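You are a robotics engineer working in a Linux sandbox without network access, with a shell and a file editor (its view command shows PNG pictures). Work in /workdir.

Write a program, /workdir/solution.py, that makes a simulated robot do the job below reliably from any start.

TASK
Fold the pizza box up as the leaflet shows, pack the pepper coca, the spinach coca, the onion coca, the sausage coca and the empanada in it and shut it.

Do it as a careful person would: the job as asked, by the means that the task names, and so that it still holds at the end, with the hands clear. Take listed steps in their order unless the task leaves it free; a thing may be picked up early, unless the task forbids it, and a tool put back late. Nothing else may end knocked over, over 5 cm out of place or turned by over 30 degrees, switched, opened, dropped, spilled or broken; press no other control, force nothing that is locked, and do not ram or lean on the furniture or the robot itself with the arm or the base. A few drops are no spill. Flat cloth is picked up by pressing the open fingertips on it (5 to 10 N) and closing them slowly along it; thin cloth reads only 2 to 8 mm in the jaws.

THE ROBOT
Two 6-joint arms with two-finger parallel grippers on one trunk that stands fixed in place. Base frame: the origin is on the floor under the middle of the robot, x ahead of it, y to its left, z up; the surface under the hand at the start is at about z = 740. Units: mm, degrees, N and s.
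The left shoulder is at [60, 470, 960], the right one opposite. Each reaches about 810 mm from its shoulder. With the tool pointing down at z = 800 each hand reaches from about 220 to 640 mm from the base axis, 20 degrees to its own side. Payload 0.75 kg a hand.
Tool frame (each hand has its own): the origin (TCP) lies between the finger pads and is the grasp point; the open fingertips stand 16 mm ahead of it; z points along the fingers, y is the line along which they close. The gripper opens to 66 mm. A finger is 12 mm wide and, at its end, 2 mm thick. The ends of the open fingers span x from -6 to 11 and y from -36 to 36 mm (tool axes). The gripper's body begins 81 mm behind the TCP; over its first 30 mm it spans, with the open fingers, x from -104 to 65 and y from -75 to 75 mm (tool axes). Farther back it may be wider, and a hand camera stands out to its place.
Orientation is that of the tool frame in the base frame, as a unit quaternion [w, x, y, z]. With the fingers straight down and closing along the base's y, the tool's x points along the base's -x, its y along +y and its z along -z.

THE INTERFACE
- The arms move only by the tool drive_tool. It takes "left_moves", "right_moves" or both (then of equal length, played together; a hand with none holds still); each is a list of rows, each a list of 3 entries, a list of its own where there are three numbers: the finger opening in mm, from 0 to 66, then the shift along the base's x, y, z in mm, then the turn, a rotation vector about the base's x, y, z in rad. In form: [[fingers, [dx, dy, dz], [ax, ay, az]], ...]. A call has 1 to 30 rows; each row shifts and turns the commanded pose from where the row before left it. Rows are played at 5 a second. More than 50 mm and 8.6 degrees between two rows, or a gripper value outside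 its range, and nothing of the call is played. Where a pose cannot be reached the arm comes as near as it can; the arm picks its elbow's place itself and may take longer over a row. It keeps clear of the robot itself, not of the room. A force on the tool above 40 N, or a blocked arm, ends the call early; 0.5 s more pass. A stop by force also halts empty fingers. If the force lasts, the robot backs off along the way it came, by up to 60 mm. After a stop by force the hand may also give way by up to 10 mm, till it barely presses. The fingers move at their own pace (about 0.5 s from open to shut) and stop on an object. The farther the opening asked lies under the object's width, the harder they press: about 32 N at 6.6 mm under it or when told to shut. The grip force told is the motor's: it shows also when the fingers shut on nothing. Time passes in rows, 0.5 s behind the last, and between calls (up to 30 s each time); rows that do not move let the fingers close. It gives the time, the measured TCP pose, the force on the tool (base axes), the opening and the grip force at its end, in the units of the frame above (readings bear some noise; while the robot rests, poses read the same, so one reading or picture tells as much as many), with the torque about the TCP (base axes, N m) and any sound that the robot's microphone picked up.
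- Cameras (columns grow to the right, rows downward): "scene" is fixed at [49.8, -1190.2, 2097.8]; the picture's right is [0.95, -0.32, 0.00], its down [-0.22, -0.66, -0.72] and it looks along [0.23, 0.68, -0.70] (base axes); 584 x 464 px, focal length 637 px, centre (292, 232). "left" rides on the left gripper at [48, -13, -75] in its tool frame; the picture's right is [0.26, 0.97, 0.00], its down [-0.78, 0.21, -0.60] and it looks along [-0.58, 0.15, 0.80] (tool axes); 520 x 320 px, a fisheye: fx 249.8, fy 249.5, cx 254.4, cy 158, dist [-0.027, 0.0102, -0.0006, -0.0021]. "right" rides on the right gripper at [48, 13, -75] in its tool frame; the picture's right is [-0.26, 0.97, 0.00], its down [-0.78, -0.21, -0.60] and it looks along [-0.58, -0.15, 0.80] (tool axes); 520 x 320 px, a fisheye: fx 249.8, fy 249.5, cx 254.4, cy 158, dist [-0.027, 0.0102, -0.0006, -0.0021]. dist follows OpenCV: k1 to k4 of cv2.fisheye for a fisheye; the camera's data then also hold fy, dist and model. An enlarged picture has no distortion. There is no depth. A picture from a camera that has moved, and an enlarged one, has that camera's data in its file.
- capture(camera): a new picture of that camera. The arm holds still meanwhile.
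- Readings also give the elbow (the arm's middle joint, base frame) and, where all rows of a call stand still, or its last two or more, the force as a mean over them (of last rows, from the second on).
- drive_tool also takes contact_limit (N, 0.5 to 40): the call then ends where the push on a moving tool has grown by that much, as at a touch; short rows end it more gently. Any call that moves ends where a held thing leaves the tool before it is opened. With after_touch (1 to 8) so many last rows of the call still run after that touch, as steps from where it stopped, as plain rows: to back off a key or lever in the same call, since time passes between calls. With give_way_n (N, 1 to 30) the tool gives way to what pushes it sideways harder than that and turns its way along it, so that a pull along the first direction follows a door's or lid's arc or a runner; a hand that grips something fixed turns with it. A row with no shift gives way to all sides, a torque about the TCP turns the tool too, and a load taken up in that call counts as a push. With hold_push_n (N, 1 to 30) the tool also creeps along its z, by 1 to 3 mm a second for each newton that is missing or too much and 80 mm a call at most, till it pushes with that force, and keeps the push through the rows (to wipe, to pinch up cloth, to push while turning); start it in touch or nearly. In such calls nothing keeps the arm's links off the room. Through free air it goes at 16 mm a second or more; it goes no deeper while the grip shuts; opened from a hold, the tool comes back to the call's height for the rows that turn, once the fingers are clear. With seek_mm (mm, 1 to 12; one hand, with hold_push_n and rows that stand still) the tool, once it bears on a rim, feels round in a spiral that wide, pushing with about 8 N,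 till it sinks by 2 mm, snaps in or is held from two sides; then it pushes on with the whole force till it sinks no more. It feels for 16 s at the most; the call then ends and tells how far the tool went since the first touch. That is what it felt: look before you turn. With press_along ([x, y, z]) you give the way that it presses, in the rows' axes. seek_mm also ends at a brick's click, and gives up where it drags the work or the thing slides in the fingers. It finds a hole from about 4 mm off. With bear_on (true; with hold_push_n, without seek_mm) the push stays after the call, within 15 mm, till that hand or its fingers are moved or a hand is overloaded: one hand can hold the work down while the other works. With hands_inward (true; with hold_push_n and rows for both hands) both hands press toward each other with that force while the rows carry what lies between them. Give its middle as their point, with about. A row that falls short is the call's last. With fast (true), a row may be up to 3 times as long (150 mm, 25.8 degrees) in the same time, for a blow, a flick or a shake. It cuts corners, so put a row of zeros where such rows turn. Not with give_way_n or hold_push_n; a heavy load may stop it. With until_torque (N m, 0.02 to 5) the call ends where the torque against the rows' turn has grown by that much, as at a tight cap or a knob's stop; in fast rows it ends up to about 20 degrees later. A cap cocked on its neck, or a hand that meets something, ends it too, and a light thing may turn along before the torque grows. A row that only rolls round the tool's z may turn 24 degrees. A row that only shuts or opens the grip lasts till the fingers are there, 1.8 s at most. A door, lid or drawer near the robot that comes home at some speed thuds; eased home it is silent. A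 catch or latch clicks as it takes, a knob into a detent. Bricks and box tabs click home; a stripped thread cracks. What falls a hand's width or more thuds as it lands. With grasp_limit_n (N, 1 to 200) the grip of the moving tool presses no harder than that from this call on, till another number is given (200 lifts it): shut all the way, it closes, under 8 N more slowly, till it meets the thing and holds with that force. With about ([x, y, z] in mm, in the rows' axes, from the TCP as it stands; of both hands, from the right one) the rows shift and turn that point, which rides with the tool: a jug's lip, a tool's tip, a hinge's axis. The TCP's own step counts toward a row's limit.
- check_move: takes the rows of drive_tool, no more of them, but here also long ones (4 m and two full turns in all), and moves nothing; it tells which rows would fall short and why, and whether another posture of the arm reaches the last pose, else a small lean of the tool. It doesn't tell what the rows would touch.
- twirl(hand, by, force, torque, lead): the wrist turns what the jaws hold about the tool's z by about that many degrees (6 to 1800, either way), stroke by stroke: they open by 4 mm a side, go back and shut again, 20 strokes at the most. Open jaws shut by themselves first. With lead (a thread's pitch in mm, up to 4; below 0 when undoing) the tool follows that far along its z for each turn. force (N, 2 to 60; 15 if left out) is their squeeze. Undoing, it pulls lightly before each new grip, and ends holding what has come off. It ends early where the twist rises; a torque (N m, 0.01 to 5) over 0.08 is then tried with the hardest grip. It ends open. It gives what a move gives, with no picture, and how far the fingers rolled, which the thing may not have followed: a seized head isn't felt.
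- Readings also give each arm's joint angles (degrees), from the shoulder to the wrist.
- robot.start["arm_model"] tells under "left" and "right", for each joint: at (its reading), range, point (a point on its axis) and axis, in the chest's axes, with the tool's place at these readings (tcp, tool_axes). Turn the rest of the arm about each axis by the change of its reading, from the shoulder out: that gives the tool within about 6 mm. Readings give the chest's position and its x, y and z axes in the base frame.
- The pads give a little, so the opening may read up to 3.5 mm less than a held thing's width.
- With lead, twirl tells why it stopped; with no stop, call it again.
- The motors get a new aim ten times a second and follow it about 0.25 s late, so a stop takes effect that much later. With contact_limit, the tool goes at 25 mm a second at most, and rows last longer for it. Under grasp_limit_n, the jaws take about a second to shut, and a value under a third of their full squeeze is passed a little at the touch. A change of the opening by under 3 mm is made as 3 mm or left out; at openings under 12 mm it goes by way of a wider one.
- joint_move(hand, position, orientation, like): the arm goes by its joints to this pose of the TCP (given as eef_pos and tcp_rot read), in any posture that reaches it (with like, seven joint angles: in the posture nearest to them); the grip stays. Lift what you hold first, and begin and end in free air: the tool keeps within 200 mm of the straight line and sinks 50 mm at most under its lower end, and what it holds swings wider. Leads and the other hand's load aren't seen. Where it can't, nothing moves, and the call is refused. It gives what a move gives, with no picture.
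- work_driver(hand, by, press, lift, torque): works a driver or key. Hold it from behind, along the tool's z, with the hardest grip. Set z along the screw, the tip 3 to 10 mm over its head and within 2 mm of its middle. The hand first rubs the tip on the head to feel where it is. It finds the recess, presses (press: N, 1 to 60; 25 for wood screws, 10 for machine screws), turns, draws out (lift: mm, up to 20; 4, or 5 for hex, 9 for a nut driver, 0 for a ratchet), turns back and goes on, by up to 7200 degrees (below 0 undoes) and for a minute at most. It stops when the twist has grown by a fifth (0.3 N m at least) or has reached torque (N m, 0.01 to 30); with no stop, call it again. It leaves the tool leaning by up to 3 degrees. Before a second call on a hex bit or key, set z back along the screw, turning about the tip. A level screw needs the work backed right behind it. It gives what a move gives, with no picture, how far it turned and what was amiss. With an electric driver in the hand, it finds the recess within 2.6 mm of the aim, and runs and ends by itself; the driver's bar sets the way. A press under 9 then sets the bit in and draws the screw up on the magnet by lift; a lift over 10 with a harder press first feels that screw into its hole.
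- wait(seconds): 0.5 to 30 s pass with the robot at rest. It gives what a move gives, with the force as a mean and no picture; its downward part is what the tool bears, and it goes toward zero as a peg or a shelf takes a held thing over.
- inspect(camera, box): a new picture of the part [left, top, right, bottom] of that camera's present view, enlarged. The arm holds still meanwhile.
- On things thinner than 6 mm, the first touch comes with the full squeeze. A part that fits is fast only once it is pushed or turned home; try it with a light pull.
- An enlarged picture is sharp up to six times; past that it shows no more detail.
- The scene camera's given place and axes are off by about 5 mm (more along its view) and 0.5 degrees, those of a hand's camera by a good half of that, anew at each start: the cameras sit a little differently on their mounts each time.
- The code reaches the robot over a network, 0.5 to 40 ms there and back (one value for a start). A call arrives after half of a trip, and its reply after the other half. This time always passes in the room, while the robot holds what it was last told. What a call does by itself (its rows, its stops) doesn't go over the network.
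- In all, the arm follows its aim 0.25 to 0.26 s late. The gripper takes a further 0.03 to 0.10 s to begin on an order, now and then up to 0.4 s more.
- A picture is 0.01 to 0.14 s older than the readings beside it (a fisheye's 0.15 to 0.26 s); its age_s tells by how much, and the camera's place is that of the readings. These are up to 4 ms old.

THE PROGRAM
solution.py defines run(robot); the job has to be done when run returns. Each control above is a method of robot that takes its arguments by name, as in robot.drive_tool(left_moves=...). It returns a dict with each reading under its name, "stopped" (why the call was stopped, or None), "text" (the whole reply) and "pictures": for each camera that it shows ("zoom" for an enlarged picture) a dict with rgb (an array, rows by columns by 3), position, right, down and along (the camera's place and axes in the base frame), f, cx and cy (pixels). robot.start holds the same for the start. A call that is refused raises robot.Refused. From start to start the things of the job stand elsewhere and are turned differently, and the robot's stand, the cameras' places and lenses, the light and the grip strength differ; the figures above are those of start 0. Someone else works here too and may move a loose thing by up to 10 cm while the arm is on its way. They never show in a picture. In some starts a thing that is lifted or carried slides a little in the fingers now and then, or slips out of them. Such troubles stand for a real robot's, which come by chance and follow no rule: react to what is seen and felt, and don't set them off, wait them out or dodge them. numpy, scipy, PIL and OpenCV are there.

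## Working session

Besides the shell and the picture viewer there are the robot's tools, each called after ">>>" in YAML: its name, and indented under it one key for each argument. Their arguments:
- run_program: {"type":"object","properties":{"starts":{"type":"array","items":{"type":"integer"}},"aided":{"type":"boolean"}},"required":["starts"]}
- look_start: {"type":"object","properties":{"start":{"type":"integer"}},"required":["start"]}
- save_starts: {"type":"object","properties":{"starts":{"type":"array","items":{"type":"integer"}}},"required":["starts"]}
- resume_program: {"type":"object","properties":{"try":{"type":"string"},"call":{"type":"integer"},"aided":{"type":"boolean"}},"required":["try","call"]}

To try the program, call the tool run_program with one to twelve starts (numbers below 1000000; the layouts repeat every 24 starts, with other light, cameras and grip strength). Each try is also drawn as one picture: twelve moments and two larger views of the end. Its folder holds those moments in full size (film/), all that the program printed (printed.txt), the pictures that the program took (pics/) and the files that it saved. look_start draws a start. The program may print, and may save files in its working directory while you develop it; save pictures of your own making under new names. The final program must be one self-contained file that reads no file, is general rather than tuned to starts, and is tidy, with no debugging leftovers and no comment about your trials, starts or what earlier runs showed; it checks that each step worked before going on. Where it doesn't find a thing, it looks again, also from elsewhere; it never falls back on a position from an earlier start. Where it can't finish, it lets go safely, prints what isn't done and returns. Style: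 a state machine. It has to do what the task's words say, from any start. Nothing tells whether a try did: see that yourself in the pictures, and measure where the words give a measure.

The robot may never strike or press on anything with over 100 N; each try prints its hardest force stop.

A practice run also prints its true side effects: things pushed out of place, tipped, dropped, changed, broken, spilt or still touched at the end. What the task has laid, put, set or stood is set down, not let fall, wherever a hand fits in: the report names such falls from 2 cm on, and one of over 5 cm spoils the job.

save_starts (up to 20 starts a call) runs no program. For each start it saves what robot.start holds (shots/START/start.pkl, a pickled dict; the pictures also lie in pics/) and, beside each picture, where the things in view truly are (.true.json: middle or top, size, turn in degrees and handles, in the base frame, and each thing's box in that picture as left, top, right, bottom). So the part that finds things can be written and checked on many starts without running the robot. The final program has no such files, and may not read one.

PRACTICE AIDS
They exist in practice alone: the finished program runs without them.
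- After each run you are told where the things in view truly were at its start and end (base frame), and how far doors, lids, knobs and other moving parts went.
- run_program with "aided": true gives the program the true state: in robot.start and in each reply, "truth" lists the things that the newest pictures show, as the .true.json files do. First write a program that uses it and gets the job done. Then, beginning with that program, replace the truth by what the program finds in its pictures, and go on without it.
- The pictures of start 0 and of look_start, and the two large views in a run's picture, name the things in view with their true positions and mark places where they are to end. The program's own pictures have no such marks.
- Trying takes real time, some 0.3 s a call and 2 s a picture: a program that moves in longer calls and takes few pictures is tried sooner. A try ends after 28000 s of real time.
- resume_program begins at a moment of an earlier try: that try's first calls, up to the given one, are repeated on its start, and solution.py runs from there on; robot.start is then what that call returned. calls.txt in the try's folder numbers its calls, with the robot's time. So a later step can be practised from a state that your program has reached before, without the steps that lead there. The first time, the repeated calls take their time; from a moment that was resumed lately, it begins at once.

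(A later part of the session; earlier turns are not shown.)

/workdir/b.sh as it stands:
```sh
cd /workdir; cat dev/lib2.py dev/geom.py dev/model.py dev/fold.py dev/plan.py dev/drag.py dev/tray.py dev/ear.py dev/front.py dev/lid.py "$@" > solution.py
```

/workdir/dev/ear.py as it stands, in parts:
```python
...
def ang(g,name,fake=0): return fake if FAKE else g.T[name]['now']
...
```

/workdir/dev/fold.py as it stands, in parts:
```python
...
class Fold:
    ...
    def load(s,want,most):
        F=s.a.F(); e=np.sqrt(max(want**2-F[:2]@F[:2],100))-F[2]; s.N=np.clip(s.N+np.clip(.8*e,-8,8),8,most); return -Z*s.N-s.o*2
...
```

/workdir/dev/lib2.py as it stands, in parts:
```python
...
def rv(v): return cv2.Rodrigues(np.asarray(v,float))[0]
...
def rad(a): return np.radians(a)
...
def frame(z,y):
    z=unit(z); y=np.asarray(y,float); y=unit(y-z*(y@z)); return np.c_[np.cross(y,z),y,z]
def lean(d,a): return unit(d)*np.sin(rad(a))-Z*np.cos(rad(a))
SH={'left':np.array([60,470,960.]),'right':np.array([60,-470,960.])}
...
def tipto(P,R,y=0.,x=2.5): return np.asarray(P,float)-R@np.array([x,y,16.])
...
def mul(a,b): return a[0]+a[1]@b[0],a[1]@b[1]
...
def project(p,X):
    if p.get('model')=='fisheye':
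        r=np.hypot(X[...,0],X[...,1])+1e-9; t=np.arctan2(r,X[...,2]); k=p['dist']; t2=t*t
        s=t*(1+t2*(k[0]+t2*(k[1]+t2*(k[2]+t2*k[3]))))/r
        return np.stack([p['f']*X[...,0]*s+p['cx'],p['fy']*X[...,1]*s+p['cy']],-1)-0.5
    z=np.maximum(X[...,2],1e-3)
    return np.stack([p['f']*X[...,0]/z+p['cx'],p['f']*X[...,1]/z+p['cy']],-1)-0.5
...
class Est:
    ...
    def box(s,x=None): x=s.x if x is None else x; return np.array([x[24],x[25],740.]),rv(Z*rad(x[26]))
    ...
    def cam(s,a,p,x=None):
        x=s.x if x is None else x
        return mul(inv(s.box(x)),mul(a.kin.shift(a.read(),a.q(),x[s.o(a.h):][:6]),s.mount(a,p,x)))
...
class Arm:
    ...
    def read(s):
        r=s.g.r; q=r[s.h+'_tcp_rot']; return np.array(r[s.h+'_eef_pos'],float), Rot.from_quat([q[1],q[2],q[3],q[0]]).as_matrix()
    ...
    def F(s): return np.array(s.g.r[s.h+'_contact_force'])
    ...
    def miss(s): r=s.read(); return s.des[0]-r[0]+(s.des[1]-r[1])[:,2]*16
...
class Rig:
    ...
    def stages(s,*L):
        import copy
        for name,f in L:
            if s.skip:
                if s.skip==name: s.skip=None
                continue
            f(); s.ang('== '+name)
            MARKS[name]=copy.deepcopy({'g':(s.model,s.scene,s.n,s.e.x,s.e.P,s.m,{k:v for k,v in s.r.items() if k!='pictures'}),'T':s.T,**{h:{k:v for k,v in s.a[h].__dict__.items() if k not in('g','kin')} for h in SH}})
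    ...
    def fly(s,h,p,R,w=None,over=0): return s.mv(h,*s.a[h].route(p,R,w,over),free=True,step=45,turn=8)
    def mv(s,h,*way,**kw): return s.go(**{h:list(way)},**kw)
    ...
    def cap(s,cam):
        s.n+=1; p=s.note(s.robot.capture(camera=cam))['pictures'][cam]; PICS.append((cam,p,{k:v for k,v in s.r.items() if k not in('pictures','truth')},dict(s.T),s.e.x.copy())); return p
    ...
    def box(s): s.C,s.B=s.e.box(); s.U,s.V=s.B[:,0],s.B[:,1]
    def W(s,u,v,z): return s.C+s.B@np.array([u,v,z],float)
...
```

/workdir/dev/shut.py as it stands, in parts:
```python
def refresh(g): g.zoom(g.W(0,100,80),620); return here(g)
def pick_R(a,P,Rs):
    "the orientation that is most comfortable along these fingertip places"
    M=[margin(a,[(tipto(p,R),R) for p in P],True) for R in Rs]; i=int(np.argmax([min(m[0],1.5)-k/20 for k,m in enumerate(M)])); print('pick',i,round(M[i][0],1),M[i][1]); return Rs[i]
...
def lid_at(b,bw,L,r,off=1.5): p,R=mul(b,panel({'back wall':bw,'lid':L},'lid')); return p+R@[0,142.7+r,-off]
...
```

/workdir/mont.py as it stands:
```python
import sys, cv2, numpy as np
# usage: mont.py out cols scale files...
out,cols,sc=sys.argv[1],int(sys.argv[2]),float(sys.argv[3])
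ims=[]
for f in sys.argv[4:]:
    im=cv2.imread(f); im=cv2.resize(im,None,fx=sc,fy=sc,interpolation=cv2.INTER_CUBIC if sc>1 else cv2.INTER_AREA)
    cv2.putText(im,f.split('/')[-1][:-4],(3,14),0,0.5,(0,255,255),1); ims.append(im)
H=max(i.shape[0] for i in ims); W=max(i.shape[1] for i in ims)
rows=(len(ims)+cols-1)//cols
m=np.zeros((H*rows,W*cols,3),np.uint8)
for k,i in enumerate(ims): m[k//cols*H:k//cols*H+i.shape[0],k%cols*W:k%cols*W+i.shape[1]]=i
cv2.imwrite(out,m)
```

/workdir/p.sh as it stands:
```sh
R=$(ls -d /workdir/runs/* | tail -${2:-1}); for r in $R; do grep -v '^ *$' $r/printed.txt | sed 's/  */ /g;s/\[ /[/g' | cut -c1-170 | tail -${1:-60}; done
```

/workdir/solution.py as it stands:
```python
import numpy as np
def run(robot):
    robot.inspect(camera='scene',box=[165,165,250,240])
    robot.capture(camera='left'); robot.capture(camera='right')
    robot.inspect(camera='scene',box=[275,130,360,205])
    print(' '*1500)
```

View /workdir/view/a.png

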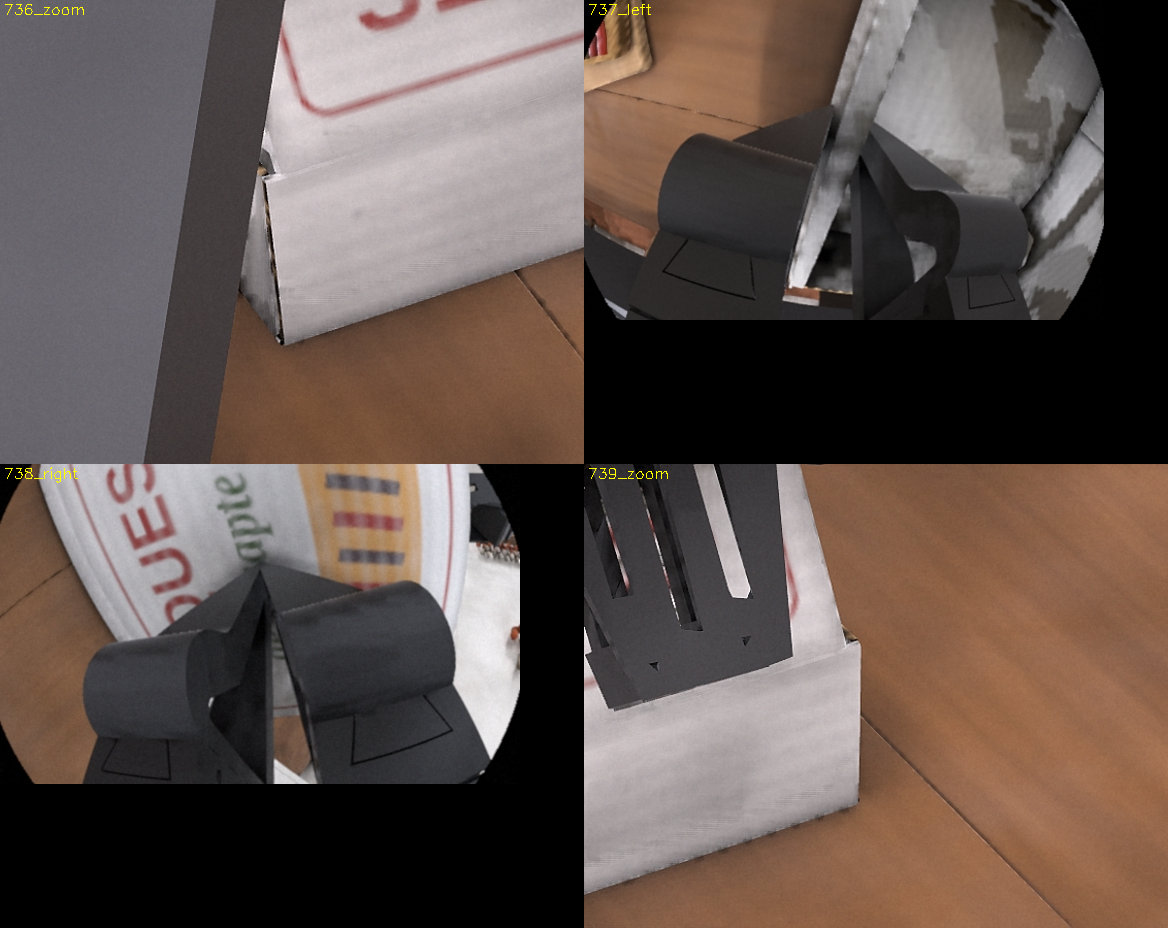

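```bash
cd /workdir; python3 - <<'E'
import pickle,numpy as np
exec(open('dev/lib2.py').read());exec(open('dev/geom.py').read());exec(open('dev/model.py').read())
L,P=pickle.load(open('runs/070_start21/log.pkl','rb'))
for i in (24,25,26):
    r=L[i][0]; print(i,[(h,r[h+'_eef_pos'],r[h+'_contact_force'],r[h+'_moment'],r[h+'_joint angles']) for h in SH],r['text'][:200] if i==26 else '')
    print([(t['name'][10:],t['centre'],t.get('now'),t.get('tilt')) for t in r['truth'] if 'box' in t['name']])
E
ls runs/070_start21/film; cat shots/21/pics/000_scene.true.json | python3 -c "
import json,sys
for t in json.load(sys.stdin)['things']:
    if 'wing' in t['name'] or 'lid' in t['name']: print(t)"
```

```text
24 [('left', [367.7, 167.7, 782.1], [-2.6, 2.0, 7.6], [-0.05, -0.12, 0.0], [43.5, 32.5, 0.0, 99.2, 2.7, 49.5, -134.3]), ('right', [387.2, -38.4, 882.4], [-3.8, -5.2, 2.2], [0.08, 0.06, 0.15], [39.2, 28.8, 0.0, 102.6, 82.9, 40.0, -23.1])] 
00_1149s.png
01_1149s.png
02_1210s.png
03_1210s.png
04_1210s.png
05_1277s.png
06_1277s.png
07_1344s.png
08_1344s.png
09_1344s.png
10_1344s.png
11_1344s.png
{'name': 'pizza box lid', 'centre': [342.0, -208.0, 741.0], 'moves': 'turns', 'axis': [-0.99, 0.15, 0.0], 'pivot': [355.0, -123.0, 741.0], 'now': 0.0, 'shut_open': [90.0, 0.0], 'box': [219, 228, 387, 339]}
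{'name': 'pizza box right lid wing', 'centre': [226.0, -194.0, 741.0], 'handles': [[210.0, -204.0, 741.0]], 'moves': 'turns', 'axis': [0.15, 0.99, 0.0], 'pivot': [246.0, -194.0, 741.0], 'now': 0.0, 'shut_open': [90.0, 0.0], 'box': [199, 258, 250, 335]}
{'name': 'pizza box left lid wing', 'centre': [458.0, -229.0, 741.0], 'handles': [[471.0, -243.0, 741.0]], 'moves': 'turns', 'axis': [-0.15, -0.99, 0.0], 'pivot': [438.0, -223.0, 741.0], 'now': 0.0, 'shut_open': [90.0, 0.0], 'box': [340, 230, 407, 299]}Traceback (most recent call last):
  File "<stdin>", line 6, in <module>
KeyError: 'centre'
```

```bash
cd /workdir; python3 - <<'E'
import pickle,numpy as np
L,P=pickle.load(open('runs/070_start21/log.pkl','rb'))
for i in (25,26):
    r=L[i][0]; print(i,[(h,r[h+'_eef_pos'],r[h+'_contact_force'],r[h+'_moment'],r[h+'_joint angles']) for h in SH] if 0 else [(h,r[h+'_eef_pos'],r[h+'_contact_force'],r[h+'_moment'],r[h+'_joint angles']) for h in ('left','right')])
    print([(t['name'][10:],t.get('centre'),t.get('now'),t.get('tilt')) for t in r['truth'] if 'box' in t['name']])
E
python3 mont.py view/a.png 2 1.0 runs/070_start21/pics/738_zoom.png runs/070_start21/pics/739_zoom.png
```

```text
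25 [('left', [367.7, 167.7, 782.1], [-2.1, 2.7, 7.4], [-0.1, -0.19, -0.07], [43.5, 32.5, 0.0, 99.2, 2.7, 49.5, -134.3]), ('right', [385.8, 3.6, 876.2], [-5.0, -7.8, 2.1], [0.11, 0.12, 0.12], [43.5, 33.5, 0.0, 95.1, 81.1, 37.3, -17.2])]
[('', [372.0, 76.0, 742.0], None, 0), ('inside', None, None, None), ('wall top', [369.0, 164.0, 793.0], 83.7, None), ('inner wall', [370.0, 161.0, 768.0], 96.8, None), ('front wall', [369.0, 167.0, 767.0], 89.9, None), ('lid', [373.0, 30.0, 867.0], 30.6, None), ('left front ear', [442.0, 166.0, 767.0], 89.6, None), ('left lid wing', [467.0, 51.0, 860.0], 98.5, None), ('right lid wing', [278.0, 46.0, 860.0], 96.3, None), ('back wall', [374.0, -16.0, 768.0], 90.5, None), ('lid flap', [371.0, 96.0, 941.0], 58.2, None)]
26 [('left', [384.5, 186.0, 781.8], [2.4, 3.1, 8.5], [0.09, 0.14, -0.16], [40.3, 32.5, 0.0, 99.2, 2.5, 49.6, -134.7]), ('right', [408.8, 23.9, 873.8], [-11.7, -28.3, 21.2], [0.06, 0.23, 0.54], [43.7, 37.8, 0.0, 88.4, 81.4, 35.9, -16.1])]
[('', [393.0, 94.0, 741.0], None, 0), ('inside', None, None, None), ('wall top', [386.0, 182.0, 793.0], 83.7, None), ('inner wall', [386.0, 179.0, 768.0], 96.8, None), ('front wall', [386.0, 186.0, 767.0], 89.8, None), ('lid', [396.0, 51.0, 865.0], 32.4, None), ('left front ear', [458.0, 188.0, 767.0], 89.6, None), ('right lid wing', [300.0, 62.0, 857.0], 96.3, None), ('left lid wing', [488.0, 76.0, 857.0], 98.5, None), ('back wall', [400.0, 3.0, 767.0], 90.8, None), ('lid flap', [391.0, 119.0, 937.0], 57.4, None)]
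```

View /workdir/view/a.png

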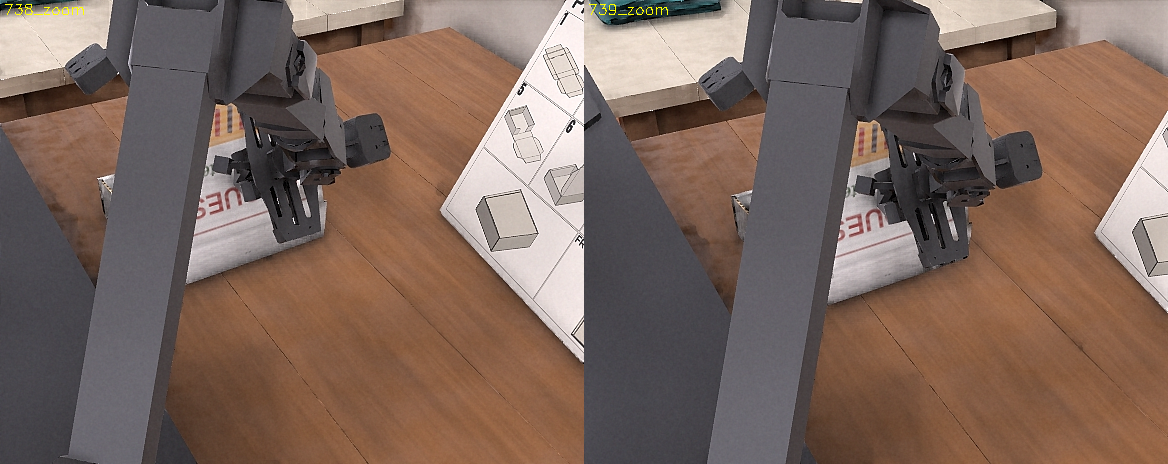

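```bash
cd /workdir; cat > dev/e33.py <<'E'
def peek(g,h,P,half=14):
    p=g.cap(h); c=mul(g.e.box(),g.e.cam(g.a[h],p)); x,y=project(p,(P-c[0])@c[1]); print(x,y)
    g.n+=1; g.robot.inspect(camera=h,box=[int(np.clip(x-half*2,0,440)),int(np.clip(y-half*1.3,0,270)),int(np.clip(x+half*2,80,520)),int(np.clip(y+half*1.3,50,320))])
def test(g):
    b,A=refresh(g); h='right'; a=g.a[h]; H='left'; P0=g.W(0,-45,3)
    R=pick_R(g.L,[P0],[frame(lean(g.V,t),g.U*f) for t in(38,42,45) for f in(1,-1) if frame(lean(g.V,t),g.U*f)[2,0]>0]); T=tipto(P0,R)
    g.fly(H,T+Z*110,R,66); g.mv(H,(T+Z*8,),free=True); g.mv(H,(T,),(None,None,None,-Z*20),step=4); b0=A['back wall']
    P=[lid_at(b,b0,0,160,30)]+[lid_at(b,x,0,r) for x,r in zip(np.linspace(b0,90,6),(160,160,150,130,100,80))]+[lid_at(b,90,L,80+L/5) for L in(10,20,30,36,42)]
    R=pick_R(a,P,[frame(lean(-g.V,t),g.U)@rv(Z*rad(r)) for t in(55,60,65) for r in(0,180,90,-90)])
    g.fly(h,tipto(P[0]+g.V*50,R),R,0); g.mv(h,(tipto(P[0],R),),free=True)
    for part in (P[1:7],P[7:10],P[10:11],P[11:]):
        g.mv(h,*[(tipto(p,R),None,None,-g.V*1.5) for p in part],step=15); refresh(g); g.ang(f'{a.miss()} {a.F()}')
        if len(part)==1:
            for su in(1,-1): peek(g,H,g.W(su*97,80,55),20)
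def main(g,robot):
    g.mute=('front',' top','inner'); g.stages(('raised',0),('t',lambda:test(g)))
    print(' '*700)
RESUME=('070_start21','raised')
E
sh b.sh dev/shut.py dev/e33.py
```

```text
(no output)
```

>>> resume_program:
  try: "070_start21"
  call: 648
  aided: true

```text
start 21: the program ran to its end; ended at 1225 s after 4 calls; force stops 1, the hardest at 40 N; side effects: coca box roll is still touched; picture: runs/072_start21/film.png
truly, at the start (base frame, mm): pizza box middle [376.0, 18.0, 741.0], turned 171.0 degrees; pepper coca middle [400.0, 286.0, 760.0], turned -65.0 degrees; pizza box inside top [376.0, 17.0, 743.0], turned 171.0 degrees; spinach coca middle [473.0, 328.0, 760.0], turned -66.0 degrees; onion coca middle [547.0, 371.0, 760.0], turned -56.0 degrees; sausage coca middle [445.0, -457.0, 760.0], turned 99.0 degrees; empanada middle [361.0, -470.0, 760.0], turned 102.0 degrees; pizza box back wall middle [359.0, -98.0, 741.0], turned to -0.0 degrees (shut 90.0, open 0.0); pizza box lid middle [342.0, -208.0, 741.0], turned to 0.0 degrees (shut 90.0, open 0.0); pizza box right back ear middle [233.0, -78.0, 741.0], turned to 0.0 degrees (shut 90.0, open 0.0); pizza box right lid wing middle [226.0, -194.0, 741.0], turned to 0.0 degrees (shut 90.0, open 0.0); pizza box right front ear middle [268.0, 153.0, 741.0], turned to -0.0 degrees (shut 90.0, open 0.0); pizza box left back ear middle [485.0, -116.0, 741.0], turned to 0.0 degrees (shut 90.0, open 0.0); pizza box left lid wing middle [458.0, -229.0, 741.0], turned to 0.0 degrees (shut 90.0, open 0.0); pizza box front wall middle [394.0, 134.0, 741.0], turned to -0.0 degrees (shut 90.0, open 0.0); pizza box wall top middle [398.0, 163.0, 741.0], turned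 to -0.0 degrees (shut 90.0, open 0.0)
truly, at the end (base frame, mm): pizza box middle [372.0, 74.0, 741.0], turned -179.0 degrees; pepper coca middle [393.0, 313.0, 760.0], turned -80.0 degrees; pizza box inside top [372.0, 72.0, 743.0], turned -179.0 degrees; spinach coca middle [473.0, 357.0, 760.0], turned -76.0 degrees; onion coca middle [553.0, 388.0, 760.0], turned -67.0 degrees; sausage coca middle [445.0, -457.0, 760.0], turned 99.0 degrees; empanada middle [361.0, -470.0, 760.0], turned 102.0 degrees; pizza box inner wall middle [370.0, 158.0, 767.0], turned to 84.2 degrees (shut 90.0, open 0.0); pizza box wall top middle [369.0, 162.0, 792.0], turned to 94.9 degrees (shut 90.0, open 0.0); pizza box front wall middle [369.0, 165.0, 767.0], turned to 89.5 degrees (shut 90.0, open 0.0); pizza box left front ear middle [442.0, 164.0, 767.0], turned to 89.6 degrees (shut 90.0, open 0.0); pizza box left side middle [473.0, 76.0, 767.0], turned to 89.9 degrees (shut 90.0, open 0.0); pizza box right side middle [271.0, 71.0, 767.0], turned to 91.5 degrees (shut 90.0, open 0.0); pizza box right back ear middle [301.0, -12.0, 766.0], turned to 98.5 degrees (shut 90.0, open 0.0); pizza box left back ear middle [447.0, -15.0, 767.0], turned to 85.5 degrees (shut 90.0, open 0.0); pizza box back wall middle [374.0, -43.0, 748.0], turned to 15.7 degrees (shut 90.0, open 0.0)
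truly, parts that move: pizza box back wall turns from 90 (shut) to 0 (open) degrees: -0 at the start, -0.1 to 50.8 on the way, 15.7 at the end; pizza box lid turns from 90 (shut) to 0 (open) degrees: 0 at the start, -0.1 to 14.3 on the way, 8.6 at the end; pizza box right back ear turns from 90 (shut) to 0 (open) degrees: 0 at the start, 0 to 98.5 on the way, 98.5 at the end; pizza box right lid wing turns from 90 (shut) to 0 (open) degrees: 0 at the start, 0 to 96.3 on the way, 96.3 at the end; pizza box right front ear turns from 90 (shut) to 0 (open) degrees: -0 at the start, -0 to -0 on the way, -0 at the end; pizza box left back ear turns from 90 (shut) to 0 (open) degrees: 0 at the start, 0 to 86.9 on the way, 85.5 at the end; pizza box left lid wing turns from 90 (shut) to 0 (open) degrees: 0 at the start, 0 to 98.6 on the way, 98.6 at the end; pizza box front wall turns from 90 (shut) to 0 (open) degrees: -0 at the start, -0 to 89.6 on the way, 89.5 at the end
pick 0 2.2 table
!! 652 left row 5 (left hand): the force on the tool passed its limit a
```

```bash
cd /workdir; sh p.sh; R=$(ls -d runs/* | tail -1); ls $R/pics/*.png; python3 mont.py view/a.png 2 1.0 $(ls $R/pics/*.png | tail -5 | head -4)
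```

```text
pick 0 2.2 table
!! 652 left row 5 (left hand): the force on the tool passed its limit a
runs/072_start21/pics/723_zoom.png
runs/072_start21/pics/724_zoom.png
```

View /workdir/view/a.png

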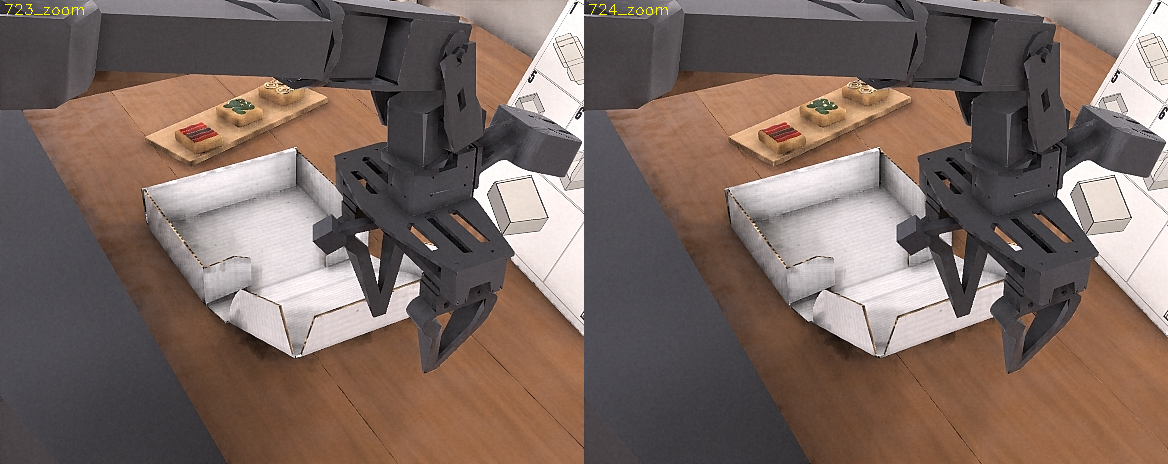

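```bash
cd /workdir; ls; ls dev; wc -l dev/*.py | tail -60
```

```text
b.sh
dev
last.sh
mont.py
p.sh
pics
runs
shots
solution.py
start0
view
an1.py
an2.py
an3.py
an4.py
an5.py
cal1.pkl
cal1.py
cal2.py
cal3.py
cal4.py
cal5.py
drag.py
e1.py
e10.py
e11.py
e12.py
e13.py
e14.py
e15.py
e16.py
e17.py
e18.py
e19.py
e2.py
e20.py
e21.py
e22.py
e23.py
e24.py
e25.py
e26.py
e27.py
e28.py
e29.py
e3.py
e30.py
e31.py
e32.py
e33.py
e4.py
e5.py
e6.py
e7.py
e8.py
e9.py
ear.py
fake.py
fold.py
fr.py
front.py
geom.py
lay.py
lg.py
lib0.py
lib1.py
lib2.py
lid.py
model.py
plan.py
rect.npy
shut.py
t1.py
tray.py
vis0.py
    21 dev/an4.py
    12 dev/an5.py
    14 dev/cal1.py
    20 dev/cal2.py
    14 dev/cal3.py
    35 dev/cal4.py
    46 dev/cal5.py
    27 dev/drag.py
    25 dev/e1.py
    22 dev/e10.py
    48 dev/e11.py
    37 dev/e12.py
     8 dev/e13.py
    26 dev/e14.py
    19 dev/e15.py
    13 dev/e16.py
    25 dev/e17.py
    23 dev/e18.py
    27 dev/e19.py
    23 dev/e2.py
    24 dev/e20.py
     5 dev/e21.py
    22 dev/e22.py
    32 dev/e23.py
    29 dev/e24.py
     6 dev/e25.py
     5 dev/e26.py
    12 dev/e27.py
     8 dev/e28.py
     5 dev/e29.py
    28 dev/e3.py
     6 dev/e30.py
     9 dev/e31.py
     5 dev/e32.py
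    18 dev/e33.py
    27 dev/e4.py
    12 dev/e5.py
    21 dev/e6.py
    21 dev/e7.py
    10 dev/e8.py
    19 dev/e9.py
    23 dev/ear.py
    43 dev/fake.py
    88 dev/fold.py
    18 dev/fr.py
    34 dev/front.py
    26 dev/geom.py
    22 dev/lay.py
     9 dev/lg.py
   135 dev/lib0.py
   155 dev/lib1.py
   305 dev/lib2.py
    38 dev/lid.py
    34 dev/model.py
    25 dev/plan.py
    35 dev/shut.py
     7 dev/t1.py
    30 dev/tray.py
    70 dev/vis0.py
  1965 total
```

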